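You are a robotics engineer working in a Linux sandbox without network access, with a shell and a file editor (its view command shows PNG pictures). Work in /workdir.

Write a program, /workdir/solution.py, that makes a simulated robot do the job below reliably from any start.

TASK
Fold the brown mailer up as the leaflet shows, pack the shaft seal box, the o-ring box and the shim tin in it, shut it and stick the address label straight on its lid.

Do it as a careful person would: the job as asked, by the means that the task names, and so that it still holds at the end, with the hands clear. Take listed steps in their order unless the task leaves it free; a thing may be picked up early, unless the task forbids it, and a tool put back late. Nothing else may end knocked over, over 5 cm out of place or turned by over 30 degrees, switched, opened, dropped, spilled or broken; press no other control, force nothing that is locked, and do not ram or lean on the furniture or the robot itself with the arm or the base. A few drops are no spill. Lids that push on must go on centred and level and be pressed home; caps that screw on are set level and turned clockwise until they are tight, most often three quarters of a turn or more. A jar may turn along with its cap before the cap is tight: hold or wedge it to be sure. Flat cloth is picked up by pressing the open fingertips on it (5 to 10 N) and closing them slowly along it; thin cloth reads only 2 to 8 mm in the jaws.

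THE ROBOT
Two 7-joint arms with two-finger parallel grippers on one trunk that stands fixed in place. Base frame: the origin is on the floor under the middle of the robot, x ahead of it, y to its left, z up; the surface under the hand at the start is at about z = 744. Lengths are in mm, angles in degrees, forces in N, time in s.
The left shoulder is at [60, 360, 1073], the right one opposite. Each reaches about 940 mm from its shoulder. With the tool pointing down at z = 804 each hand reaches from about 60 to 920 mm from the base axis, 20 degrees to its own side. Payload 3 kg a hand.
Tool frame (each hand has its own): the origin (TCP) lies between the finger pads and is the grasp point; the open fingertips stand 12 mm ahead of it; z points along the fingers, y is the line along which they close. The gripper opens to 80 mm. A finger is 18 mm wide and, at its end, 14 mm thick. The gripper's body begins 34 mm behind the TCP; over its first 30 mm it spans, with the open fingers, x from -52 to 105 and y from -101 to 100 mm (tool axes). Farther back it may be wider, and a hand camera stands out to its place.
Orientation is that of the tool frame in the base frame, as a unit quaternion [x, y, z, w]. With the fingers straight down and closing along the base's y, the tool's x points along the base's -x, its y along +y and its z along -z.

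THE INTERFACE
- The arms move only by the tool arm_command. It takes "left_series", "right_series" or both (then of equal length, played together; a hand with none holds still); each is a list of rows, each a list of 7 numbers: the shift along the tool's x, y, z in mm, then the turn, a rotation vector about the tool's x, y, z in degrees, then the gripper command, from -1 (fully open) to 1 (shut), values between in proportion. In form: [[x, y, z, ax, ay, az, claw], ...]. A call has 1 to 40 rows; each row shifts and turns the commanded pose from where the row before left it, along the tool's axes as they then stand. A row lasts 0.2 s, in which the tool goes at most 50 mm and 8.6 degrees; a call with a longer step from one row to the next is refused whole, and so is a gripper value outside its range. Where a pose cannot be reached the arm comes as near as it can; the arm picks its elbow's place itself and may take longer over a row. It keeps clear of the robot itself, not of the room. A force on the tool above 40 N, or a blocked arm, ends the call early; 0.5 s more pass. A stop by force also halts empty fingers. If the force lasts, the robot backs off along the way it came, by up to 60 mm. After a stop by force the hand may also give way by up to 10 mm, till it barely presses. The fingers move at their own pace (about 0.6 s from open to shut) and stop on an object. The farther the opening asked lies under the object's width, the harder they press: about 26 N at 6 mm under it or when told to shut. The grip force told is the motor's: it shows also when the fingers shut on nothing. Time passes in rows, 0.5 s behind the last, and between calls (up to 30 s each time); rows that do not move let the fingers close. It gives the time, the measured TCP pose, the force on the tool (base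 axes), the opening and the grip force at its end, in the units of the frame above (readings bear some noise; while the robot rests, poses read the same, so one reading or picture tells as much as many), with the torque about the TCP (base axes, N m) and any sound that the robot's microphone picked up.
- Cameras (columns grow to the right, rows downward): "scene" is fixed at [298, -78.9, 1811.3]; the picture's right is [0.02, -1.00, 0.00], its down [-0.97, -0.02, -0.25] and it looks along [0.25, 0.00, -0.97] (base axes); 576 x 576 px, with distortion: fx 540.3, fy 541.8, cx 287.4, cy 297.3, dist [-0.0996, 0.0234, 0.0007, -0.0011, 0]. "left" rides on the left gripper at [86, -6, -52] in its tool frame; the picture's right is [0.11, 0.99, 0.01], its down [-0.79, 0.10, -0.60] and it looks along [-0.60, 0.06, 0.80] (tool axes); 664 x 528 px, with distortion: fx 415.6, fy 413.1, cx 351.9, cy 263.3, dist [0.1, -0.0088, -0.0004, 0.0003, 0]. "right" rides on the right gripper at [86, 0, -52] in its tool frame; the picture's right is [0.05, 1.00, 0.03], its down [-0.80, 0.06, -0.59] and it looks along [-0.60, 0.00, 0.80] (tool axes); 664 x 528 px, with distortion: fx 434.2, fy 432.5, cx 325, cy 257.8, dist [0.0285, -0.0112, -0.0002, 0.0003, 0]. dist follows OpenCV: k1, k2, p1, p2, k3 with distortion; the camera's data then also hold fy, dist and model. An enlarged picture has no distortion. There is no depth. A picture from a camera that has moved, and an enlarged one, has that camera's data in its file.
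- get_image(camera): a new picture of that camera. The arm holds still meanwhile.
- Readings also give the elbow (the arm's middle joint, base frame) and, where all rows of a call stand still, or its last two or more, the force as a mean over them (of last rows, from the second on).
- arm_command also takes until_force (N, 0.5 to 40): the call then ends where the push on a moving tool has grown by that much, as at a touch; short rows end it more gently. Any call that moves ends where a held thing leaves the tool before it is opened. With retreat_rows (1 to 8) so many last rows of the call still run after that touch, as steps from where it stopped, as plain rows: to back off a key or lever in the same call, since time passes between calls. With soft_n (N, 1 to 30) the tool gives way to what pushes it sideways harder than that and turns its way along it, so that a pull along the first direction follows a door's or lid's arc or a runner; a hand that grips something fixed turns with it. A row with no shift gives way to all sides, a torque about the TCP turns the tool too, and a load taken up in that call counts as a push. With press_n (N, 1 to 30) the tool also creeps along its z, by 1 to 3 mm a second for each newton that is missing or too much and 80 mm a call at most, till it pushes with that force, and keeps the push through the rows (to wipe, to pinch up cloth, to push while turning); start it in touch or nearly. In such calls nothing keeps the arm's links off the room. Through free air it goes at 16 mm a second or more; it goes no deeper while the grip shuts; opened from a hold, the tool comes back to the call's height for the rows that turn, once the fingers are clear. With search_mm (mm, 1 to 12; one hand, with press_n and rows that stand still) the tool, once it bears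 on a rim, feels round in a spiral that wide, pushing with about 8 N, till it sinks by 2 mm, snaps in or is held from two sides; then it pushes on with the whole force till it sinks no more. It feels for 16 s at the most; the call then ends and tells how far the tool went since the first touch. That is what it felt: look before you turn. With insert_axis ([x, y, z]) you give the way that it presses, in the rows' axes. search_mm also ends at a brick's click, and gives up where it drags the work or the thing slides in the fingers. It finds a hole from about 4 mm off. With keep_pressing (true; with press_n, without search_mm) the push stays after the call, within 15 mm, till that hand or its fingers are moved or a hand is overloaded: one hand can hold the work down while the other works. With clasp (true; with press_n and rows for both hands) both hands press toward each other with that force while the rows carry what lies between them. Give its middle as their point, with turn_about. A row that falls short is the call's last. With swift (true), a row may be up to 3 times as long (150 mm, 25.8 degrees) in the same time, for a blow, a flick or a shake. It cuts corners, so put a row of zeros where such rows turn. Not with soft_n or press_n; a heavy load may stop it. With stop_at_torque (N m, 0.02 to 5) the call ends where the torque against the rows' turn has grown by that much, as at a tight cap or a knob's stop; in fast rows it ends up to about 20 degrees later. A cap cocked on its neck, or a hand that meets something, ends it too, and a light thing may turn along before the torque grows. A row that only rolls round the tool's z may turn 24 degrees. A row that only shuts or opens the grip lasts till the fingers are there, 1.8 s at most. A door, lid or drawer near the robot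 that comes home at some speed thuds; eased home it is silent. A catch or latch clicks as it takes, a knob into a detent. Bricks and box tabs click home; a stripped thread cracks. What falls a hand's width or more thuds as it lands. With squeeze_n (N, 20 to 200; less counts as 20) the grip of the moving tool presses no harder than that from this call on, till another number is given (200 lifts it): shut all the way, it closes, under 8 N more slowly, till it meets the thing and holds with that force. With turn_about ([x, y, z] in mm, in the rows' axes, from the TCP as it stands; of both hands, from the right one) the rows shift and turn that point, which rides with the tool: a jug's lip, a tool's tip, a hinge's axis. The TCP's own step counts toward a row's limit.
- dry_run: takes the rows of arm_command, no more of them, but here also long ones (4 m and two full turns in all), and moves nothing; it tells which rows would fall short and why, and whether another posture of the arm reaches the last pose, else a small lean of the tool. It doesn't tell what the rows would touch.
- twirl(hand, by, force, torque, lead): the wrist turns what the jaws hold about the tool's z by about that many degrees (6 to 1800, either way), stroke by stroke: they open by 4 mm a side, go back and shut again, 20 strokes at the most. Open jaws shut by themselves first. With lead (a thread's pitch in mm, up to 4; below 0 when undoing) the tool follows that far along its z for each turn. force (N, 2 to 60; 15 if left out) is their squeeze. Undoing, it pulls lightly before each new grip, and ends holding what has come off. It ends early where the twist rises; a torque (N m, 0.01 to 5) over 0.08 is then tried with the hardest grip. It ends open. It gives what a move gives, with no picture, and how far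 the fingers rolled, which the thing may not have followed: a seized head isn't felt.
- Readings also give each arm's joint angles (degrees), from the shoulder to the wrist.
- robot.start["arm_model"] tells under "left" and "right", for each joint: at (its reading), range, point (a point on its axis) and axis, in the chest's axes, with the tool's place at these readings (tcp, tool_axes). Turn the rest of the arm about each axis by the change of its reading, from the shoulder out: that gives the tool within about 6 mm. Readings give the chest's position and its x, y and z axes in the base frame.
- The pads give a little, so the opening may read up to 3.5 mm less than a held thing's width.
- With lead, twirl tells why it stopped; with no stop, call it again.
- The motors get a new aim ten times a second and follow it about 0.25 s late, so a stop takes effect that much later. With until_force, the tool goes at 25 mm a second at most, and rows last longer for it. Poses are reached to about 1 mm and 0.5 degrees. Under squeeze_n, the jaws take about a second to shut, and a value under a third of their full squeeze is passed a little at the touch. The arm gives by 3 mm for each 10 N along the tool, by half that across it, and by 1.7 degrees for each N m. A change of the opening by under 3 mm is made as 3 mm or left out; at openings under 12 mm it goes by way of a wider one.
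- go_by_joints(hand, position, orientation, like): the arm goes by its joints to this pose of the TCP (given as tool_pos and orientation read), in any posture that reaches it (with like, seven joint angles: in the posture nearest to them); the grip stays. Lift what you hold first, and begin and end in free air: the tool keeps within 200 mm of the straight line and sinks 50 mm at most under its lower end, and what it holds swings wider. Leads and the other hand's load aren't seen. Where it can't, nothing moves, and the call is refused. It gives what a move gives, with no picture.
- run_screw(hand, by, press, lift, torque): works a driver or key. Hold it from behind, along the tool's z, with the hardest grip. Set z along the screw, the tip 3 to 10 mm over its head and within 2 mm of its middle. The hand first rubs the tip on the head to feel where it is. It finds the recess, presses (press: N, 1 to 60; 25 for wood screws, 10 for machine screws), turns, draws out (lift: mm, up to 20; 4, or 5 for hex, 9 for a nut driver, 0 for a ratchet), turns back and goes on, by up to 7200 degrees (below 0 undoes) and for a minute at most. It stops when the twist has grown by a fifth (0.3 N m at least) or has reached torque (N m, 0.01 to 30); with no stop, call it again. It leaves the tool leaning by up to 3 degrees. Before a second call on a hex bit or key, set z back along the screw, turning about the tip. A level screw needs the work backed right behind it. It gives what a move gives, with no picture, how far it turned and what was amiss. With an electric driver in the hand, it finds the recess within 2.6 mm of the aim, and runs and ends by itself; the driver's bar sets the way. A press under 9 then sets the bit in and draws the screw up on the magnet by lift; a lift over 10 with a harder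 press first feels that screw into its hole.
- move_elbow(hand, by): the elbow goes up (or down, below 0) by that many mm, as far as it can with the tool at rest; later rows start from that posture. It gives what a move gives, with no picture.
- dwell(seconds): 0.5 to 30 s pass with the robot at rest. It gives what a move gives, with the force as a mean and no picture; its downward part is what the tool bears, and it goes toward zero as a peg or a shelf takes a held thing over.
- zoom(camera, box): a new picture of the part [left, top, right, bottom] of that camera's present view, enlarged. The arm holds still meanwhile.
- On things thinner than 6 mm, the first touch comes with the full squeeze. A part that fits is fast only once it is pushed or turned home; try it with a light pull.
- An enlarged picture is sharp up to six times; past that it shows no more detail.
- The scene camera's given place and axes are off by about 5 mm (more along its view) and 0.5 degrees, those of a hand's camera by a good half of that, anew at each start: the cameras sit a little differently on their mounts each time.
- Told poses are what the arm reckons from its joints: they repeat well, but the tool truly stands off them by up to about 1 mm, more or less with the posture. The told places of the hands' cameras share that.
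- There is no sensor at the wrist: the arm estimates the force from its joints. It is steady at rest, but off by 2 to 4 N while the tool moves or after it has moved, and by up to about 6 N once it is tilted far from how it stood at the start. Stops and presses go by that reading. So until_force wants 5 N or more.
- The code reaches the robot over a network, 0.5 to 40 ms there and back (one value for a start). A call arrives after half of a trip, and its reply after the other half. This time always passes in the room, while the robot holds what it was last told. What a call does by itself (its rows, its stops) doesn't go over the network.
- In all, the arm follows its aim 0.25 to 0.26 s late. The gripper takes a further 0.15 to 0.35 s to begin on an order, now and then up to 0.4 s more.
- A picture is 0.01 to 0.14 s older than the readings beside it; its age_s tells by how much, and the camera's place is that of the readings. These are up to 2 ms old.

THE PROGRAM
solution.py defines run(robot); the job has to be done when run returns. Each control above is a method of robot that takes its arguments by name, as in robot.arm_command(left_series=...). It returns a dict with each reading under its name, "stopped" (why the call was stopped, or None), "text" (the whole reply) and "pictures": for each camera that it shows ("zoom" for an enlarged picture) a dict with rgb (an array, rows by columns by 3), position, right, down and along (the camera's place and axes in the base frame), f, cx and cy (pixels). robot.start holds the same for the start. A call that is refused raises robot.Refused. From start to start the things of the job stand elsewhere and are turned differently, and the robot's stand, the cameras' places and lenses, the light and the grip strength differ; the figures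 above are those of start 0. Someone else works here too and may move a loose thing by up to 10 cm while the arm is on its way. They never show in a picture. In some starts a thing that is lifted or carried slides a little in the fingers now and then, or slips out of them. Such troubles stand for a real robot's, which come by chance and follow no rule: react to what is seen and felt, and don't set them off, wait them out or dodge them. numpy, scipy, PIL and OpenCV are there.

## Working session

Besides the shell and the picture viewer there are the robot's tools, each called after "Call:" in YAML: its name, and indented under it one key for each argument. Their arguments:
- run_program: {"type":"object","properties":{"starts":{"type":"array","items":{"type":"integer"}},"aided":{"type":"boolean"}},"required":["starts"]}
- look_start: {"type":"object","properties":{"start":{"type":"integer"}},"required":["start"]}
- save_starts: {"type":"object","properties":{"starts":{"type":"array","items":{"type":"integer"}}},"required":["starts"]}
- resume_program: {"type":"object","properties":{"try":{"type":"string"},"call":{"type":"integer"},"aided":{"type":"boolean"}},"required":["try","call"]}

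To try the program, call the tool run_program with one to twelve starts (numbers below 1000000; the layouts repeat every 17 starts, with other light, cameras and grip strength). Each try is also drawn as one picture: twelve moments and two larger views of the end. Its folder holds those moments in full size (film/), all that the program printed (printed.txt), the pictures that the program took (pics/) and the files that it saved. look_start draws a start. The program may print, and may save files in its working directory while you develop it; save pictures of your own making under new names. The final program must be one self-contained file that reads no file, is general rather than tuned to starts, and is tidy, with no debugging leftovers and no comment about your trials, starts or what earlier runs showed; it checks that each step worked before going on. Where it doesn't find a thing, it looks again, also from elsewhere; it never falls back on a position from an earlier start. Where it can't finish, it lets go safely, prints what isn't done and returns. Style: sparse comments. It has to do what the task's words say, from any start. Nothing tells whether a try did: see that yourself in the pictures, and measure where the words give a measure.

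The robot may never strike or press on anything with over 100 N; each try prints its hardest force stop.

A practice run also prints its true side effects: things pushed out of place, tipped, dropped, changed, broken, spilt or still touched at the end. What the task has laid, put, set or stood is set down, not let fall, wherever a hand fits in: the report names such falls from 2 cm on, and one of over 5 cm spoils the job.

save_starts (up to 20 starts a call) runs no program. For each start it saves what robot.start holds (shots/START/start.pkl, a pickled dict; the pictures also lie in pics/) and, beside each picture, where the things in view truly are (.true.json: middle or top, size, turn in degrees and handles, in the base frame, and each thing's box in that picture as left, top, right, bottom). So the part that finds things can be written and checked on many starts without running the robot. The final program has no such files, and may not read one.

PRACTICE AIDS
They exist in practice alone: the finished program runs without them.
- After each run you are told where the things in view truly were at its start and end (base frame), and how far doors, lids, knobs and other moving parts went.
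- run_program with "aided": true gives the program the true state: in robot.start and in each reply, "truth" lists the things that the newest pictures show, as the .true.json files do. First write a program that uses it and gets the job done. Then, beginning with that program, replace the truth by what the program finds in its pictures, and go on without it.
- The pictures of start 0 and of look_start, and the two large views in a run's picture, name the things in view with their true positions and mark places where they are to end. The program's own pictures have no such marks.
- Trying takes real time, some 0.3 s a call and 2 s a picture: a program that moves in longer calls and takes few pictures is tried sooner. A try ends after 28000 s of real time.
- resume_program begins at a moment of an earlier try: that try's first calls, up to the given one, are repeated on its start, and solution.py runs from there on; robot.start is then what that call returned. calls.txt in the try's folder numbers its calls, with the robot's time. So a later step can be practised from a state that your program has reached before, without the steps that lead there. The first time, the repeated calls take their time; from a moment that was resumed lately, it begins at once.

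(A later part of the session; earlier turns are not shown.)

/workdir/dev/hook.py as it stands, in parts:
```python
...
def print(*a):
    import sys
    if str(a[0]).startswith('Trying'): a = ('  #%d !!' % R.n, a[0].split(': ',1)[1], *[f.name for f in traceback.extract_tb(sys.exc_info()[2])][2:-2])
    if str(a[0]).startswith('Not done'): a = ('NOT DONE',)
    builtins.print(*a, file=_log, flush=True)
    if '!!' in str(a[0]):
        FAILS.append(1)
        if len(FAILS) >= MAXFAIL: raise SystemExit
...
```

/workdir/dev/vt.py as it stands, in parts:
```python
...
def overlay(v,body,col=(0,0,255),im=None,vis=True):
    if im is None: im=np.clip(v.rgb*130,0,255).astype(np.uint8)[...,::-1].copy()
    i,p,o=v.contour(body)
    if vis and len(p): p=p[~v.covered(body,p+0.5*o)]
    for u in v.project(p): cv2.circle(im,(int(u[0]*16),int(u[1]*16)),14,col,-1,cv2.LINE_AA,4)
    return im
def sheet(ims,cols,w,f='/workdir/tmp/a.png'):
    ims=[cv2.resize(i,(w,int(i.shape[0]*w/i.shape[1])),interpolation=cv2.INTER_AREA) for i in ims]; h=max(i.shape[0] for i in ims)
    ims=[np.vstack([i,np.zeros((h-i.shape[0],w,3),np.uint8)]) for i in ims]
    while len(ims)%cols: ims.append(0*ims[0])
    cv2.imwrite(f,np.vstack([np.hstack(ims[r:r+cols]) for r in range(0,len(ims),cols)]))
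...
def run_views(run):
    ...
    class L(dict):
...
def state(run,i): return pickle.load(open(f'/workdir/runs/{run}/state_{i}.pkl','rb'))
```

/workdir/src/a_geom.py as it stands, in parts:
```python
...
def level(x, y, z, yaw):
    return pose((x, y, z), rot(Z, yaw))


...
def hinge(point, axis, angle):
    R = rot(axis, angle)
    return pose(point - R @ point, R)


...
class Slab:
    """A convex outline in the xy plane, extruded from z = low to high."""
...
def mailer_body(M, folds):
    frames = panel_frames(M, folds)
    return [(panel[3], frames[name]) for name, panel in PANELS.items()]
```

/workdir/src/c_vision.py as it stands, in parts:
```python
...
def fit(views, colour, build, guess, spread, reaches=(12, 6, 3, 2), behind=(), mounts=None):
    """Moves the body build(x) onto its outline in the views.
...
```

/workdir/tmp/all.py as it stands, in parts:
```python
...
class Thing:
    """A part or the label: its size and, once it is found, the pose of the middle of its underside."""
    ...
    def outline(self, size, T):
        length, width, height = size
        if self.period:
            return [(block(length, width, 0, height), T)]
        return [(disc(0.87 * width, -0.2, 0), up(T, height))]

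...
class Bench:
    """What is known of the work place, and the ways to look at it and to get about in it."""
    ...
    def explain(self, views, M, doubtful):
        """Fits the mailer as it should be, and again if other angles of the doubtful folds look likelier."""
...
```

```bash
cd /workdir && cat src/b_arms.py; cat tmp/x1.py; cat dev/build.py
```

```text
# ---------------------------------------------------------------- the arms

HAND_BALLS = np.array([(0, y, -56, 22) for y in np.linspace(-81, 81, 7)]
                      + [(0, y, -76, 29) for y in np.linspace(-72, 72, 5)]
                      + [(97, -5, -62, 22), (97, 5, -62, 22), (60, 0, -84, 14), (-38, 0, -64, 21), (0, 0, -135, 48)])
FINGER_BALLS = np.array([(0, s * y, z, r) for s in (1, -1) for y, z, r in ((8, 3, 9), (10, -10, 11), (12, -25, 13))])


def hand_balls(tools, gap):
    balls = np.vstack([FINGER_BALLS + np.sign(FINGER_BALLS) * [0, gap / 2, 0, 0], HAND_BALLS])
    centres = balls[:, :3] @ tools[:, :3, :3].transpose(0, 2, 1) + tools[:, None, :3, 3]
    return np.dstack([centres, np.tile(balls[:, 3], (len(tools), 1))])


def clearance(balls, body):
    """For each set of balls (x, y, z, radius), its distance from a list of placed slabs."""
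    least = np.full(len(balls), 999.0)
    for slab, T in body:
        least = np.minimum(least, (slab.distance(apply(inv(T), balls[..., :3])) - balls[..., 3]).min(1))
    return least


def apart(a, b):
    squares = ((a[..., :3] ** 2).sum(-1)[:, :, None] + (b[..., :3] ** 2).sum(-1)[:, None]
               - 2 * a[..., :3] @ b[..., :3].transpose(0, 2, 1))
    return (np.sqrt(squares.clip(0)) - a[:, :, None, 3] - b[:, None, :, 3]).min((1, 2))


class Chain:
    """One arm's kinematics, for many postures at once."""

    EASY = np.array([-18, 50, 57, 128, -65, 50, 10.0])
    PULL = np.array([0.05, 0.4, 0.4, 0.05, 0.3, 0.2, 0.03])
    ROOMY = np.array([16, 34, 16, 16, 16, 18, 16])

    def __init__(self, start, name):
        model = start["arm_model"][name]
        chest = pose(start["chest position"], Rotation.from_matrix(np.transpose(start["chest axes"])).as_matrix())
        self.zero = np.array(model["at"])
        self.low, self.high = np.transpose(model["range"])
        self.least = np.maximum(self.low, [-180, 0, -180, 42, -180, 0, -165])  # shoulder, elbow and wrist flip over
        self.most = self.high - [0, 0, 0, 12, 0, 0, 0]  # the forearm nears the shoulder before the elbow's stop
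        self.points, self.axes = apply(chest, model["point"]), unit(model["axis"]) @ chest[:3, :3].T
        self.tool = chest @ pose(model["tcp"], Rotation.from_matrix(np.transpose(model["tool_axes"])).as_matrix())
        self.shoulder = self.balls(self.EASY[None], 0)[:, len(HAND_BALLS) + len(FINGER_BALLS):][:, :3]

    def forward(self, q):
        turns = Rotation.from_rotvec(((q - self.zero)[..., None] * self.axes).reshape(-1, 3), degrees=True)
        turns = turns.as_matrix().reshape(-1, 7, 3, 3)
        T, points, axes = np.tile(np.eye(4), (len(q), 1, 1)), [], []
        for j in range(7):
            points.append(T[:, :3, :3] @ self.points[j] + T[:, :3, 3])
            axes.append(T[:, :3, :3] @ self.axes[j])
            T[:, :3, :3] = T[:, :3, :3] @ turns[:, j]
            T[:, :3, 3] = points[j] - T[:, :3, :3] @ self.points[j]
        return T @ self.tool, np.stack(points, 1), np.stack(axes, 1)

    def solve(self, goals, q=None, rounds=45):
        """Joint angles for the poses, and by how much they miss. Many rounds also ease the posture."""
        goals = np.asarray(goals)
        q = np.tile(self.EASY if q is None else q, (len(goals), 1))
        for left in range(rounds, 0, -1):
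            T, points, axes = self.forward(q)
            twist = Rotation.from_matrix(goals[:, :3, :3] @ T[:, :3, :3].transpose(0, 2, 1)).as_rotvec()
            error = np.c_[(goals[:, :3, 3] - T[:, :3, 3]) / 300, twist][..., None]
            Jt = np.dstack([np.cross(axes, T[:, None, :3, 3] - points) / 300, axes])
            J = Jt.transpose(0, 2, 1)
            ease = self.PULL * (self.EASY - q) + 4 * (q.clip(self.least + 22, self.high - 22) - q)
            ease = np.radians(ease)[..., None] * 0.2 * (left > 6)
            change = np.degrees(ease + Jt @ np.linalg.solve(J @ Jt + 1e-3 * np.eye(6), error - J @ ease))[..., 0]
            q = (q + change * 20 / np.abs(change).max(1, keepdims=True).clip(20)).clip(self.low, self.high)
        return q, 300 * np.linalg.norm(error, axis=(1, 2))

    def follow(self, q, path):
        """Joint angles along the path, by how much they miss, and the rows at which the elbow has to swing."""
        angles, misses, pauses, limits = [], [], [], self.ROOMY
        for row, T in enumerate(path):
            (q,), (miss,) = self.solve([T], q, 3)
            cramped = self.margins(q) < limits
            if cramped.any():
                (eased,), (error,) = self.solve([T], q, 30)
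                if (self.margins(eased) - self.margins(q))[cramped].max() > 3:
                    q, miss = eased, error
                    pauses.append(row)
                limits = np.minimum(self.ROOMY, self.margins(q) - 2)
            angles.append(q)
            misses.append(miss)
        return np.array(angles), np.array(misses), pauses

    def curve(self, q, a, b):
        """Poses between a, which is near the posture q, and b as the joints turn evenly."""
        ends = self.solve([a], q, 6)[0][0], self.solve([b], rounds=20)[0][0]
        return self.forward(np.linspace(*ends, 6)[1:-1])[0]

    def margins(self, q):
        return np.minimum(q - self.least, self.most - q) * [1, 1, 1, 2, 1, 1, 1]

    def slack(self, q):
        return self.margins(q).min(-1)

    def balls(self, q, gap, tools=None):
        T, P, A = self.forward(q)
        T = T if tools is None else np.asarray(tools)
        z = T[:, :3, 2]
        forearm = A[:, 4] * np.sign((A[:, 4] * (P[:, 4] - P[:, 3])).sum(1, keepdims=True))
        links = ((P[:, 0] - 200 * Z, P[:, 0], 70, 3), (P[:, 1], P[:, 2], 66, 5), (P[:, 3], P[:, 3], 68, 1),
                 (P[:, 4] - 384 * forearm, P[:, 4], 60, 8), (P[:, 4] - 30 * A[:, 5], P[:, 4] + 30 * A[:, 5], 60, 2),
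                 (T[:, :3, 3] - 242 * z, T[:, :3, 3] - 162 * z, 50, 3))
        arm = [np.dstack([np.linspace(a, b, n, axis=1), np.full((len(q), n), r)]) for a, b, r, n in links]
        return np.concatenate([hand_balls(T, gap)] + arm, 1)


class Arms:
    """Moves the hands along poses, clear of each other and of the hard things in `fixtures`."""

    def __init__(self, robot):
        self.robot, self.reading = robot, robot.start
        self.chain = {h: Chain(robot.start, h) for h in HANDS}
        self.aim = {h: self.at(h) for h in HANDS}
        self.gap = {h: min(self.width(h), 80) for h in HANDS}
        self.fixtures = {"stand": (block(330, 1000, -60, 0, 50), pose(self.chain["left"].points[0] * Z - 333 * Z))}
        self.table = 760
        self.heard = ""

    def at(self, h):
        return pose(self.reading[h + "_tool_pos"], Rotation.from_quat(self.reading[h + "_orientation"]).as_matrix())

    def joints(self, h):
        return np.array(self.reading[h + "_joint angles"], float)

    def width(self, h):
        return self.reading[h + "_grip_width"]

    def balls(self, h):
        return self.chain[h].balls(self.joints(h)[None], self.width(h), [self.at(h)])

    def room(self, h, balls, body):
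        return np.minimum(apart(balls, self.balls(OTHER[h])), clearance(balls, [*self.fixtures.values(), *body]))

    def sweep(self, paths):
        """Each arm's balls along the paths, and the room left at each step."""
        balls = {h: self.balls(h) for h in HANDS}
        for h, path in paths.items():
            balls[h] = self.chain[h].balls(self.chain[h].follow(self.joints(h), path)[0], self.gap[h], path)
        room = apart(*balls.values())
        for h in paths:
            room = np.minimum(room, clearance(balls[h], self.fixtures.values()))
        return balls, room

    def split(self, ways, mm, deg):
        """Cuts ways of equal length into rows, the hands keeping time."""
        paths = {h: [self.aim[h]] for h in ways}
        count = len(next(iter(ways.values())))
        for i, (far, wide) in enumerate(zip(np.broadcast_to(mm, count), np.broadcast_to(deg, count))):
            steps = {h: np.concatenate(step(paths[h][-1], ways[h][i])) for h in ways}
            n = int(1 + max(max(np.linalg.norm(d[:3]) / far, np.linalg.norm(d[3:]) / wide) for d in steps.values()))
            for h, path in paths.items():
                path += [path[-1] @ nudge(steps[h] * (k + 1) / n) for k in range(n)]
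        return {h: path[1:] for h, path in paths.items()}

    def move(self, ways, mm=45, deg=8, gap=None, rest=0, **options):
        if gap is not None:
            self.gap.update({h: float(np.clip(gap, 0, 80)) for h in ways})
        paths = self.split(ways, mm, deg)
        balls, room = self.sweep({h: [self.aim[h]] + path for h, path in paths.items()})
        if room.min() < min(-12, room[0] - 4):
            raise Trouble("an arm has no room to move")
        low = np.min([(balls[h][..., 2] - balls[h][..., 3]).min(1) for h in paths], 0) - self.table
        tight = (np.minimum(room[1:], room[:-1]) < 35) | (low[1:] < 12)
        paths = self.split(paths, np.where(tight, 16, 49), np.where(tight, 4.1, 8.5))
        paths = {h: path + path[-1:] * rest for h, path in paths.items()}
        intended, stops = dict(self.aim), 0
        while any(paths.values()):
            count = min([self.prepare(h, path[:40]) for h, path in paths.items()])
            done = self.play({h: path[:count] for h, path in paths.items()}, options)
            intended.update({h: path[done - 1] for h, path in paths.items() if h in ways})
            paths = {h: path[done:] for h, path in paths.items()}
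            if self.reading["stopped"]:
                stops += 1
                require(stops < 4 and not re.search("other arm|outside", self.reading["stopped"]), "an arm is blocked")
                if stops > 1 and "robot's body" in self.reading["stopped"]:
                    raise OutOfReach("an arm is too near the robot's body")
                # A stop slackens both hands: creep back to where they were, then go on.
                count = 1 + len(next(iter(paths.values())))
                pace = np.where(np.arange(count) < 3, 2.5, 49)
                paths = self.split({h: [T] + paths[h] if h in ways else [T] * count for h, T in intended.items()},
                                   pace, pace.clip(0, 8.5))

    def prepare(self, h, path):
        """Gets the elbow ready for the path and tells how many of its rows the arm can then follow."""
        _, misses, pauses = self.chain[h].follow(self.joints(h), path)
        if 0 in pauses:
            self.swing_elbow(h, path[0])
        if misses[0] > 25:
            raise OutOfReach("a pose is out of reach")
        return min([row for row in [*pauses, *np.flatnonzero(misses > 25)] if row] + [len(path)])

    def play(self, paths, options):
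        """Sends one call and tells how many of its rows are done."""
        def off(h, T):
            return np.abs(np.concatenate(step(self.at(h), T))).max()

        series = {}
        for h, path in paths.items():
            series[h + "_series"] = [np.r_[np.concatenate(step(A, B)), 1 - self.gap[h] / 40].tolist()
                                     for A, B in zip([self.aim[h]] + path, path)]
        self.note(self.robot.arm_command(**series, **options))
        if self.reading["stopped"]:
            row = re.search(r"row (\d+)", self.reading["stopped"])
            return min(max(1, int(row[1]) - 1), len(path)) if row else len(path)
        short = [h for h in paths if h + " hand out of reach" in self.reading["text"]]
        self.aim.update({h: self.at(h) if h in short else path[-1] for h, path in paths.items()})
        if any(off(h, paths[h][-1]) > 8 for h in short):
            raise OutOfReach("a pose was out of reach")
        return len(path)

    def note(self, reading):
        self.reading = reading
        self.heard += reading.get("heard") or ""
        if reading["stopped"]:
            self.aim = {h: self.at(h) for h in HANDS}

    def go(self, h, way=None, **how):
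        way = self.aim[h] if way is None else way
        self.move({h: np.reshape(way, (-1, 4, 4))}, **how)

    def feel(self, tools):
        """Presses the fingertips on a surface that they should just touch, and tells how much higher it is."""
        self.move({h: [up(T, 10)] for h, T in tools.items()}, mm=30)
        self.move({h: [up(T, -5)] for h, T in tools.items()}, mm=3, rest=2)
        return {h: self.at(h)[2, 3] - T[2, 3] for h, T in tools.items()}

    def choose(self, h, ways, gap, body):
        """The first way that is in reach and clear of the body, else the least bad."""
        faults = []
        for way in ways:
            path = [self.aim[h]] + self.split({h: way}, 25, 8)[h]
            q, miss, _ = self.chain[h].follow(self.joints(h), path)
            room = self.room(h, self.chain[h].balls(q, gap, path), body)
            count = 4 * np.arange(len(room))
            wanted = np.minimum(25, np.minimum(room[0] + count, room[-1] + count[::-1]) - 5)
            slack = self.chain[h].slack(q)
            lacks = (wanted - room).max() / 4, (miss.max() - 5) / 3, min(8, slack[0]) - slack.min()
            faults.append(np.linalg.norm(np.clip(lacks, 0, None)))
            if faults[-1] == 0:
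                break
        return ways[int(np.argmin(faults))]

    def swing_elbow(self, h, T):
        """Moves the elbow up or down to where it is best for the nearby pose T."""
        chain = self.chain[h]
        postures = np.vstack([chain.solve([T], self.joints(h), rounds)[0] for rounds in (4, 8, 45)])
        start, first, end = chain.forward(postures)[1][:, 3, 2]
        if np.abs(postures[2] - postures[0]).max() > min(chain.slack(postures[0]) - 12, 14) and (first - start) * (end - start) > 0:
            with suppress(self.robot.Refused):
                self.note(self.robot.move_elbow(hand=h, by=float(end - start)))

    def unwind(self, h, T, body, stretch=0):
        """Goes by the joints to the easiest posture at the pose T, if that is a change and safe; tells if it did."""
        chain, now = self.chain[h], self.joints(h)
        (easy,), (miss,) = chain.solve([T])
        if miss > 2 or chain.slack(easy) < 4 or np.abs(easy - now).max() < 25:
            return False
        # An elbow that is stretched on the way keeps the hand high.
        postures = np.array([q - stretch * np.eye(7)[3] for q in (now, easy) if stretch] + [easy])
        balls = chain.balls(np.vstack(np.linspace([now, *postures[:-1]], postures, 15, axis=1)), self.gap[h])
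        room = self.room(h, balls, body).clip(max=(balls[..., 2] - balls[..., 3]).min(1) - self.table)
        if room.min() < (0 if stretch else min(20, room[0] - 2)):
            return False
        for q, tool in zip(postures, [*chain.forward(postures)[0][:-1], T]):
            try:
                self.note(self.robot.go_by_joints(hand=h, position=tool[:3, 3].tolist(), like=q.tolist(),
                                                  orientation=Rotation.from_matrix(tool[:3, :3]).as_quat().tolist()))
            except self.robot.Refused:
                return False
            require(not self.reading["stopped"], "an arm was stopped")
            self.aim[h] = tool
        return True

    def strain(self, tools, gaps):
        """How awkward each set of hand poses is (0 is easy, 20 is hardly possible), and the arms' balls."""
        cost, balls = 0, {}
        for h, poses in tools.items():
            q, miss = self.chain[h].solve(poses, rounds=30)
            balls[h] = self.chain[h].balls(q, gaps[h], poses)
            cost += ((20 - self.chain[h].slack(q)).clip(0) / 3) ** 2 + 10 * (miss - 1).clip(0, 10)
            cost += ((30 - clearance(balls[h], self.fixtures.values())).clip(0) / 6) ** 2
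        if len(balls) > 1:
            cost += ((20 - apart(*balls.values())).clip(0) / 6) ** 2
        return cost, np.concatenate(list(balls.values()), 1)

def _plan(b):
    def t(b):
        crew = Crew(b, 1); K = ('left', 'L', 'T', 'B', 'F')
        for x, y, drag, mm in ((20, -34, 0, 2), (20, -34, 2, 2), (20, -34, 4, 2), (20, -34, 4, 15), (20, 10, 4, 15), (20, 10, 0, 15), (20, -20, 3, 4), (20, -34, 6, 4)):
            dab = hand((x, y, 63.5), (-1, 1), (-10, 10), (9, 0, 12))
            crew.play([hold(up(dab, 25), mm=15), hold([up(dab, -4), shift(dab, 0, -drag, -4)], mm=4, rest=3)]); say('y%s drag %s mm %s' % (y, drag, mm), *K)
            crew.play([hold(shift(dab, 0, -drag, 10), mm=mm), hold(up(dab, 25), rest=10)]); say('  up', 'L', 'T', 'B', 'F')
        raise SystemExit
    return [('x%d' % i, t) for i in range(14)]
import sys,glob,base64,pickle
# build.py final | LAST [try step]
src=''.join(open(f).read() for f in sorted(glob.glob('/workdir/src/*.py')))
if sys.argv[1]!='final':
    st=None
    if len(sys.argv)>2:
        if sys.argv[3][0]=='@': raw=pickle.dumps([s for s in pickle.load(open(f'/workdir/runs/{sys.argv[2]}/looks.pkl','rb'))['ik'] if s['n']==int(sys.argv[3][1:])][0])
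        else: raw=open(glob.glob(f'/workdir/runs/{sys.argv[2]}/state_{sys.argv[3]}.pkl')[0],'rb').read()
        st=base64.b64encode(raw); print('resume at call',pickle.loads(raw)['n'])
    src+=f'\nLAST={sys.argv[1]}\nSTATE={st!r}\n'+open('/workdir/dev/hook.py').read()
if len(sys.argv)>4: src+=open(sys.argv[4]).read()
compile(src,'solution.py','exec'); open('/workdir/solution.py','w').write(src)
```

```bash
cd /workdir && cat dev/rep.py dev/vt.py; cat dev/hook.py; tail -25 runs/086_start109/log.txt | cut -c1-260
```

```text
exec(open('/workdir/dev/kin.py').read().split("if __name__")[0])
def restore(run,n):
    d=pickle.load(open(f'/workdir/runs/{run}/looks.pkl','rb')); S=[s for s in d['ik'] if s['n']==n][0]
    b=bench_of(int(run.split('start')[1])%17); R=b.robot
    R.start={**R.start,**S['reading'],**S['start']}; b.arms=Arms(R)
    for k in ('mounts','white','z','M','table','folds','first_places'): setattr(b,k,S[k])
    for t,(T,size) in zip(b.parts+[b.label],S['things']): t.T,t.size=T,size
    b.loose=[p for p,l in zip(b.parts,S['loose']) if l]; b.arms.__dict__.update(S['arms'])
    b.arms.fixtures={k:(Slab(c[:,:2],c[:,2].min(),c[:,2].max(),50),T) for k,(c,T) in S['fix'].items()}
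    return b
def show(b,h,path):
    A=b.arms; q,m,p=A.chain[h].follow(A.joints(h),path)
    room=A.room(h,A.chain[h].balls(q,80,path),b.mailer())
    for i,(T,a,e) in enumerate(zip(path,q,m)): print(i,I(T[:3,3]),I(a),'%.0f'%e,'room %.0f'%room[i],'P'*(i in p))
import sys,pickle,glob,time
src=''.join(open(f).read() for f in sorted(glob.glob('/workdir/src/*.py')))
exec(compile(src,'/workdir/tmp/all.py','exec')); open('/workdir/tmp/all.py','w').write(src)
np.set_printoptions(precision=1,suppress=True,linewidth=220)
def overlay(v,body,col=(0,0,255),im=None,vis=True):
    if im is None: im=np.clip(v.rgb*130,0,255).astype(np.uint8)[...,::-1].copy()
    i,p,o=v.contour(body)
    if vis and len(p): p=p[~v.covered(body,p+0.5*o)]
    for u in v.project(p): cv2.circle(im,(int(u[0]*16),int(u[1]*16)),14,col,-1,cv2.LINE_AA,4)
    return im
def sheet(ims,cols,w,f='/workdir/tmp/a.png'):
    ims=[cv2.resize(i,(w,int(i.shape[0]*w/i.shape[1])),interpolation=cv2.INTER_AREA) for i in ims]; h=max(i.shape[0] for i in ims)
    ims=[np.vstack([i,np.zeros((h-i.shape[0],w,3),np.uint8)]) for i in ims]
    while len(ims)%cols: ims.append(0*ims[0])
    cv2.imwrite(f,np.vstack([np.hstack(ims[r:r+cols]) for r in range(0,len(ims),cols)]))
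import json
def run_views(run):
    d=pickle.load(open(f'/workdir/runs/{run}/looks.pkl','rb'))
    fs=sorted((f for f in glob.glob(f'/workdir/runs/{run}/pics/*.png') if '/000_' not in f), key=lambda f:int(f.split('/')[-1].split('_')[0]))
    fs=fs[len(fs)-len(d['views']):]
    class L(dict):
        def __missing__(s,n):
            for v,f in zip(d['views'],fs):
                if v['n']==n:
                    p=json.load(open(f[:-3]+'json')); p['rgb']=cv2.imread(f)[...,::-1]
                    w=View(v['camera'],p,v['mount'],v['balls']); w.rgb/=v['white']; w.file=f; w.n=n; w.truth=v.get('truth'); return w
    return L(),d
def state(run,i): return pickle.load(open(f'/workdir/runs/{run}/state_{i}.pkl','rb'))


# ======== development hook ========
import builtins, pickle, base64, traceback, time as _time
np.set_printoptions(precision=1, suppress=True, linewidth=250)
_log = open('log.txt', 'w'); _moves = open('moves.txt', 'w')
def print(*a):
    import sys
    if str(a[0]).startswith('Trying'): a = ('  #%d !!' % R.n, a[0].split(': ',1)[1], *[f.name for f in traceback.extract_tb(sys.exc_info()[2])][2:-2])
    if str(a[0]).startswith('Not done'): a = ('NOT DONE',)
    builtins.print(*a, file=_log, flush=True)
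    if '!!' in str(a[0]):
        FAILS.append(1)
        if len(FAILS) >= MAXFAIL: raise SystemExit
FAILS = []; MAXFAIL = 6
TN = {'front':'front wall','back':'back wall','lid':'lid','tuck':'tuck flap'}; SN = {'front':'F','back':'B','lid':'L','tuck':'T'}
for _s,_n in ((1,'right'),(-1,'left')):
    for a,b,c in (('front ear','front ear','fe'),('back ear','back ear','be'),('wing','lid wing','w'),('side','outer wall','s'),('rim','wall top','r'),('liner','inner wall','i')):
        TN[a,_s] = _n+' '+b; SN[a,_s] = c+_n[0].upper()
class Proxy:
    def __init__(s, robot):
        s.r = robot; s.start = dict(robot.start); s.Refused = robot.Refused; s.n = 0; s.truth = {}; s.t = 0; s.eat(robot.start)
    def eat(s, r):
        t = r.get('truth') or []
        for x in (t['things'] if isinstance(t, dict) else t): s.truth[x['name']] = {**x, 'n': s.n}
        s.t = r.get('time', s.t)
    def __getattr__(s, name):
        def call(**k):
            r = getattr(s.r, name)(**k); s.n += 1; s.eat(r)
            if r.get('heard') and 'click' not in r['heard']: print('  #%d heard' % s.n, r['heard'])
            if r.get('stopped'): print('  #%d STOP' % s.n, r['stopped'].replace('stopped in ','').replace('the force on the tool passed its limit at ','').split('(the readings')[0].split(';')[0][:100])
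            if 'out of reach' in r['text'] and name != 'move_elbow': print('  #%d SHORT' % s.n, [(h, I(r[h+'_joint angles']), r['text'].split(h+' hand out of reach')[1].split('\n')[0].split('(',1)[-1][-90:]) for h in HANDS if h+' hand out of reach' in r['text']])
            if 'left_tool_pos' in r:
                Mi = np.eye(4) if B.M is None else inv(B.M); o = ''
                for h in HANDS:
                    T = pose(r[h+'_tool_pos'], Rotation.from_quat(r[h+'_orientation']).as_matrix())
                    o += ' %s%s f%s g%.0f j%.0f' % (h[0].upper() if h+'_series' in k or k.get('hand')==h else h[0], I(apply(Mi@T, 12*Z)), I(Mi[:3,:3]@r[h+'_ft_force']), r[h+'_grip_width'], B.arms.chain[h].slack(np.array(r[h+'_joint angles'])))
                m = s.truth.get('brown mailer'); f = s.folds(s.n)
                if m and m['n']==s.n: o += ' M%s/%.0f t%s' % (I(apply(Mi, m['centre'])), wrap(m['yaw']+yaw_of(Mi)), m['tilt'])
                last = getattr(s, 'last', None) if 'last' in s.__dict__ else {}
                o += ' ' + ' '.join('%s%.0f' % (SN[k], v) for k, v in f.items() if abs(v-last.get(k,0)) > 1.5)
                s.last = {**last, **{k:v for k,v in f.items() if abs(v-last.get(k,0)) > 1.5}}
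                builtins.print('#%d %s%s' % (s.n, '' if name=='arm_command' else name, o), file=_moves, flush=True)
            return r
        return call
    def folds(s, since):
        return {k: s.truth['brown mailer '+v]['now'] for k, v in TN.items() if s.truth.get('brown mailer '+v, {'n':-9})['n'] >= since}
def I(v): return '(' + ','.join('%.0f' % x for x in v) + ')'
def say(w, *keys):
    A = B.arms; Mi = inv(B.M); f = R.folds(R.n)
    print(w, *['%s%s f%s g%.1f' % (h[0], apply(Mi@A.at(h), 12*Z), I(Mi[:3,:3]@A.reading[h+'_ft_force']), A.width(h)) for h in HANDS if h in keys], *['%s%.1f' % (SN[k], v) for k, v in f.items() if SN[k] in keys], A.reading.get('heard') or '')
def PM(M): return I([*M[:2,3], yaw_of(M)])
LOOKS = []; VIEWS = []
def wrap_method(cls, name):
    def deco(f):
        old = getattr(cls, name); setattr(cls, name, lambda self, *a, **k: f(old, self, *a, **k))
    return deco
@wrap_method(Bench, 'view')
def _(old, b, *a, **k):
    v = old(b, *a, **k); v.n = R.n; VIEWS.append(dict(n=R.n, camera=v.camera, mount=b.mounts[v.camera], white=b.white[v.camera], balls=v.balls, truth={k:t for k,t in R.truth.items() if not k.startswith('brown mailer ')})); return v
@wrap_method(Bench, 'fit_mailer')
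def _(old, b, *a, **k):
    r = old(b, *a, **k); b.shares.append(r[0]); return r
@wrap_method(Bench, 'look')
def _(old, b):
    n0, v0, M0, f0, doubtful = R.n, len(VIEWS), b.M, dict(b.folds), dict(b.doubtful); b.shares = []
    try: old(b)
    finally:
        tf = R.folds(n0); m = R.truth.get('brown mailer'); o = ''
        LOOKS.append(dict(n=n0, views=VIEWS[v0:], M=M0, folds=f0, doubtful=doubtful, z=b.z, true=tf, m=m, behind=[*b.part_bodies(), *b.arms.fixtures.values()][:0], result=(b.M, dict(b.folds))))
        if m and m['n'] >= n0:
            e = np.r_[apply(inv(b.M), m['centre'])[:2], wrap(m['yaw']-yaw_of(b.M))]
            if np.abs(e).max() > 1.5 or m['tilt']: o += ' ERR%s t%s' % (e, m['tilt'])
        mv = np.concatenate(step(M0, b.M))[[0,1,5]]
        if np.abs(mv).max() > 2: o += ' moved' + I(mv)
        for k, v in b.folds.items():
            bad = k in tf and abs(tf[k]-v) > (12 if k[0] in ('rim','liner') else 4)
            if k in (doubtful or {}) or bad: o += ' %s%.0f' % (SN[k], v) + ('/%.0f' % tf[k] if k in tf else '') + '!'*bool(bad)
        if o or min(b.shares or [0]) < 0.8: print('  #%d look %s%s' % (n0, ','.join('%.2f' % x for x in b.shares), o))
@wrap_method(Thing, 'find')
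def _(old, t, views, *a, **k):
    ok = old(t, views, *a, **k); tr = R.truth.get(t.name); o = ''
    if ok and tr:
        e = np.r_[apply(t.T, t.size[2]/2*Z) - tr['centre'], wrap(yaw_of(t.T)-tr['yaw'], t.period or 1e-3)]; es = t.size - tr['size']
        if np.abs(e).max() > 3 or np.abs(es[not t.period:]).max() > 3: o = 'err %s size %s' % (I(e), I(es))
    if o or not ok: print('  #%d find %s %s %s' % (R.n, t.name, ok, o))
    return ok
@wrap_method(Bench, 'route')
def _(old, b, goal):
    if PM(goal) != getattr(b, 'last_goal', ''): print('  #%d route %s -> %s' % (R.n, PM(b.M), PM(goal)))
    b.last_goal = PM(goal); return old(b, goal)
@wrap_method(Bench, 'free_spot')
def _(old, b, part, *a):
    T = old(b, part, *a); print('  #%d aside %s %s -> %s' % (R.n, part.name, PM(part.T), PM(T))); return T
_fit = fit
def fit(views, colour, *a, **k):
    r = _fit(views, colour, *a, **k)
    if colour is whiteness and len(r[0]) == 5: print('  #%d in hand' % R.n, r[0], '%.2f %d' % r[1:], B.label.grip[0], int(B.label.grip[1]))
    return r
_check_label = check_label
def check_label(b):
    try: _check_label(b)
    finally:
        m, l = R.truth.get('brown mailer'), R.truth.get('address label')
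        print('  label', np.concatenate(step(b.M, b.label.T))[[0,1,5]], l and np.concatenate(step(level(*m['centre'], m['yaw']), level(*l['centre'], l['yaw'])))[[0,1,5]])
@wrap_method(Arms, 'feel')
def _(old, a, tools):
    r = old(a, tools); m = R.truth.get('brown mailer'); print('  #%d feel' % R.n, *['%.1f' % v for v in r.values()], 'z%.1f/%s' % (B.z, m and m['centre'][2]-1.5)); return r
IK = []; STEP = [0]
@wrap_method(Arms, 'play')
def _(old, a, paths, options):
    q0 = {h: a.joints(h) for h in paths}
    try: return old(a, paths, options)
    finally:
        if B.table is not None: IK.append({**dump(B), 'step': STEP[0], 'folds': dict(B.folds)})
def dump(b):
    S = {k: getattr(b, k, None) for k in ('mounts','white','z','M','table','folds','first_places')}
    S['lgrip'] = b.label.grip; S['things'] = [(t.T, t.size) for t in b.parts+[b.label]]; S['loose'] = [p in b.loose for p in b.parts]
    S['arms'] = dict(aim=dict(b.arms.aim), gap=dict(b.arms.gap), table=b.arms.table)
    S['fix'] = {k: (v[0].corners, v[1]) for k, v in b.arms.fixtures.items()}
    S['start'] = {k: R.start[k] for k in ('arm_model','chest position','chest axes')}; S['n'] = R.n
    S['reading'] = {k: v for k, v in b.arms.reading.items() if k not in ('pictures','truth')}
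    return S
_persist = persist
def persist(bench, name, *a):
    if name == 'let go': return _persist(bench, name, *a)
    i = [s[0] for s in _plan(bench)].index(name)
    print('[%d] #%d t%.0f' % (i, R.n, R.t), PM(bench.table)+' z%.1f' % bench.z if i==1 else '')
    pickle.dump({**dump(bench), 'step': i}, open('state_%d.pkl' % i, 'wb'))
    STEP[0] = i
    if i > LAST: raise SystemExit
    return _persist(bench, name, *a)
_plan, _run, _Bench = plan, run, Bench
def run(robot):
    global R, B, plan, Bench
    R = Proxy(robot); first = 0
    if STATE:
        S = pickle.loads(base64.b64decode(STATE)); R.n = S['n']; first = S['step']
        R.start = {**S['reading'], **R.start, **S['start']}; R.start['pictures'] = R.get_image(camera='scene')['pictures']
    B = _Bench(R); Bench = lambda robot: B; Bench.survey = _Bench.survey
    if STATE:
        for k in ('mounts','white','z','M','table','folds','first_places'): setattr(B, k, S[k])
        for t, (T, size) in zip(B.parts+[B.label], S['things']): t.T, t.size = T, size
        B.loose = [p for p, l in zip(B.parts, S['loose']) if l]; B.arms.__dict__.update(S['arms'])
        B.arms.fixtures = {k: (Slab(c[:, :2], c[:,2].min(), c[:,2].max(), 50), T) for k, (c, T) in S['fix'].items()}
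        B.bare = [B.view('scene')]; B.label.grip = S.get('lgrip') or label_reach(B)
    plan = lambda b: _plan(b)[first:]
    t0 = _time.time()
    try: _run(R)
    except SystemExit: pass
    except BaseException: print(traceback.format_exc()[-900:])
    print('end #%d t%.0f cpu %.0f real %.0f' % (R.n, R.t, _time.process_time(), _time.time()-t0))
    pickle.dump(dict(looks=LOOKS, views=VIEWS, ik=IK), open('looks.pkl', 'wb'))
  #387 look 0.87 L-70 T78 wR1/35!
[6] #390 t639 
  #390 route (561,10,-90) -> (560,70,-90)
  #392 look 0.93 wR1/35!
  #401 look 0.89 moved(3,0,-0) wR1/35!
  #417 look 0.88 L-74 wR1/35! wL89/88
[7] #420 t687 
  #420 route (560,67,-90) -> (470,130,-90)
  #432 look 0.88 ERR[ 0.7 -1.4 -0.2] t1 moved(0,3,0)
  #457 look 1.00 L-75 wR90/89
[8] #460 t745 
[9] #485 t772 
  #503 look 0.97 ERR[ 1.1 -1.6  0.1] t0
[10] #506 t795 
  #525 look 0.98 ERR[ 1.1 -1.6  0.2] t0
[11] #528 t820 
  #528 route (476,131,-90) -> (500,130,-120)
  #566 look 0.97 ERR[ 1.1 -1.5  0.3] t0 moved(2,-12,-0) L90/91
[12] #569 t884 
  #587 in hand [ -0.4   1.8   0.4  -0.5 -42.9] 0.89 85 1 0
[13] #611 t949 
  #616 look 0.88 ERR[ 0.2 -1.5  0.1] t0 moved(1,-3,-1) L90/82! T90/97!
  #622 find address label True err (-0,2,-5,-1) size (0,1,0)
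  label [ 19.4  -4.3 179.1] [20.8 -1.5  0. ]
end #624 t963 cpu 60 real 1502
```

```bash
cd /workdir && cat > tmp/t1.py <<'EOF'
exec(open('/workdir/dev/vt.py').read())
import os
for run in sorted(os.listdir('runs')):
    if not run.startswith('086'): continue
    V,d=run_views(run); L=d['looks'][-1]
    views=[V[v['n']] for v in L['views']]
    last=[V[v['n']] for v in d['views'][-2:]]
    S=state(run,13)
    b=Bench.__new__(Bench); b.z=L['z']; b.folds=dict(L['folds']); b.loose=[]; b.arms=type('A',(),{'fixtures':{k:(Slab(c[:,:2],c[:,2].min(),c[:,2].max(),50),T) for k,(c,T) in S['fix'].items()}})
    o=''
    for vs in (views,views+last):
        s,M,f=b.explain(vs,L['M'],{'lid':(60,92)})
        o+=' | %.2f L%.1f B%.1f F%.1f T%.1f'%(s,f['lid'],f['back'],f['front'],f['tuck'])
    M=L['result'][0]
    lab=Thing("address label", whiteness, (60, 85, 0.2), (0.7, 0.7, 0.001), 180)
    def build(x): return lab.outline(lab.size, M@hinge(np.array([0,59,63.]),X,-x[3])@level(x[0],x[1],64.5,x[2]))
    x,share,n=fit(last,whiteness,build,(20,0,0,0),(9,9,5,8),(12,8,5,3,2))
    print(run[4:],'true L%.1f B%.1f F%.1f'%(L['true']['lid'],L['true']['back'],L['true']['front']),o,'| label',x,'%.2f'%share,n)
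    if '109' in run: sheet([overlay(v,mailer_body(M,f)) for v in views+last],3,520)
EOF
OMP_NUM_THREADS=1 python3 tmp/t1.py
```

```text
Traceback (most recent call last):
  File "/workdir/tmp/t1.py", line 18, in <module>
    print(run[4:],'true L%.1f B%.1f F%.1f'%(L['true']['lid'],L['true']['back'],L['true']['front']),o,'| label',x,'%.2f'%share,n)
                                            ~~~~~~~~~^^^^^^^
KeyError: 'lid'
```

View /workdir/tmp/a.png

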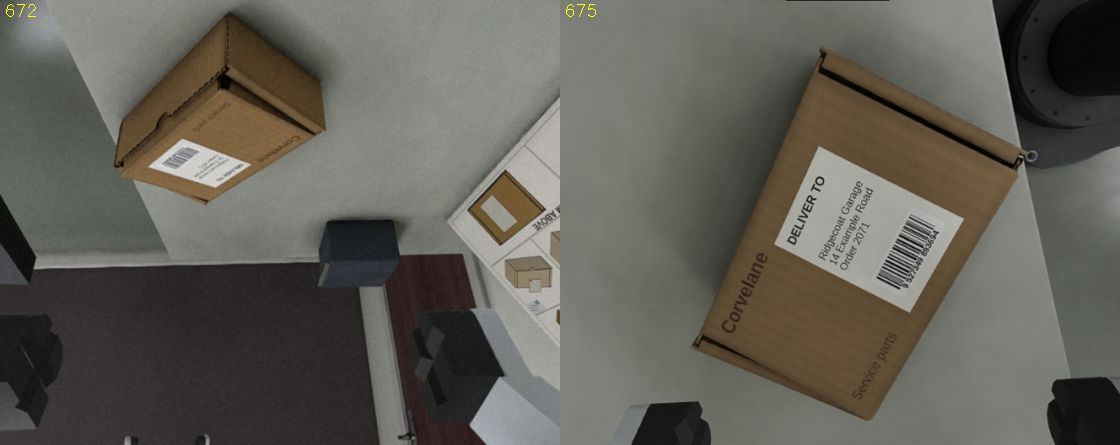

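```bash
cd /workdir && sed -i "s/L\['true'\]\['lid'\],L\['true'\]\['back'\],L\['true'\]\['front'\]/L['true'].get('lid',-1),L['true'].get('back',-1),L['true'].get('front',-1)/" tmp/t1.py && OMP_NUM_THREADS=1 python3 tmp/t1.py
```

```text
start102 true L-1.0 B-1.0 F-1.0  | 0.98 L86.7 B91.6 F90.1 T90.0 | 0.98 L86.1 B91.6 F88.9 T90.2 | label [19.3 -0.   0.3 -1.5] 1.00 192
start103 true L-1.0 B-1.0 F-1.0  | 0.99 L87.0 B92.4 F90.3 T90.0 | 0.99 L84.0 B92.1 F89.6 T90.0 | label [21.  -0.3 -0.1 -2.1] 1.00 192
start104 true L91.4 B-1.0 F-1.0  | 0.99 L89.7 B91.7 F90.8 T90.0 | 0.98 L89.5 B91.8 F89.1 T90.0 | label [21.6 -2.7 -0.1 -1.9] 1.00 192
start105 true L91.3 B-1.0 F89.4  | 0.94 L86.4 B92.0 F89.8 T90.0 | 0.96 L86.3 B92.0 F89.5 T90.0 | label [19.7  2.5 -0.2 -2.1] 1.00 192
start107 true L-1.0 B-1.0 F-1.0  | 0.99 L87.1 B92.2 F90.4 T90.0 | 0.99 L84.7 B92.0 F89.4 T90.0 | label [19.7 -0.2 -0.3 -1.8] 1.00 192
start108 true L-1.0 B-1.0 F-1.0  | 0.99 L87.2 B92.1 F90.5 T90.0 | 0.99 L84.0 B92.1 F89.5 T90.0 | label [18.9 -7.3 -0.1 -2.3] 1.00 192
start109 true L81.8 B-1.0 F-1.0  | 0.96 L81.0 B91.9 F89.3 T93.3 | 0.96 L80.9 B92.0 F88.0 T93.4 | label [20.4 -3.8  0.2  7.9] 1.00 192
start110 true L-1.0 B-1.0 F-1.0  | 0.98 L87.1 B92.2 F90.3 T90.0 | 0.98 L84.0 B92.2 F89.5 T90.0 | label [20.8 -2.1 -0.2 -2.2] 1.00 192
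start116 true L-1.0 B-1.0 F-1.0  | 0.98 L86.7 B92.2 F90.1 T88.4 | 0.99 L89.7 B92.2 F88.9 T90.0 | label [18.7 -9.4 -0.2 -1.7] 1.00 192
start118 true L-1.0 B-1.0 F-1.0  | 0.99 L90.0 B91.8 F90.2 T90.0 | 0.99 L89.7 B92.0 F89.9 T90.0 | label [18.4 -4.9  0.  -2. ] 1.00 192
```

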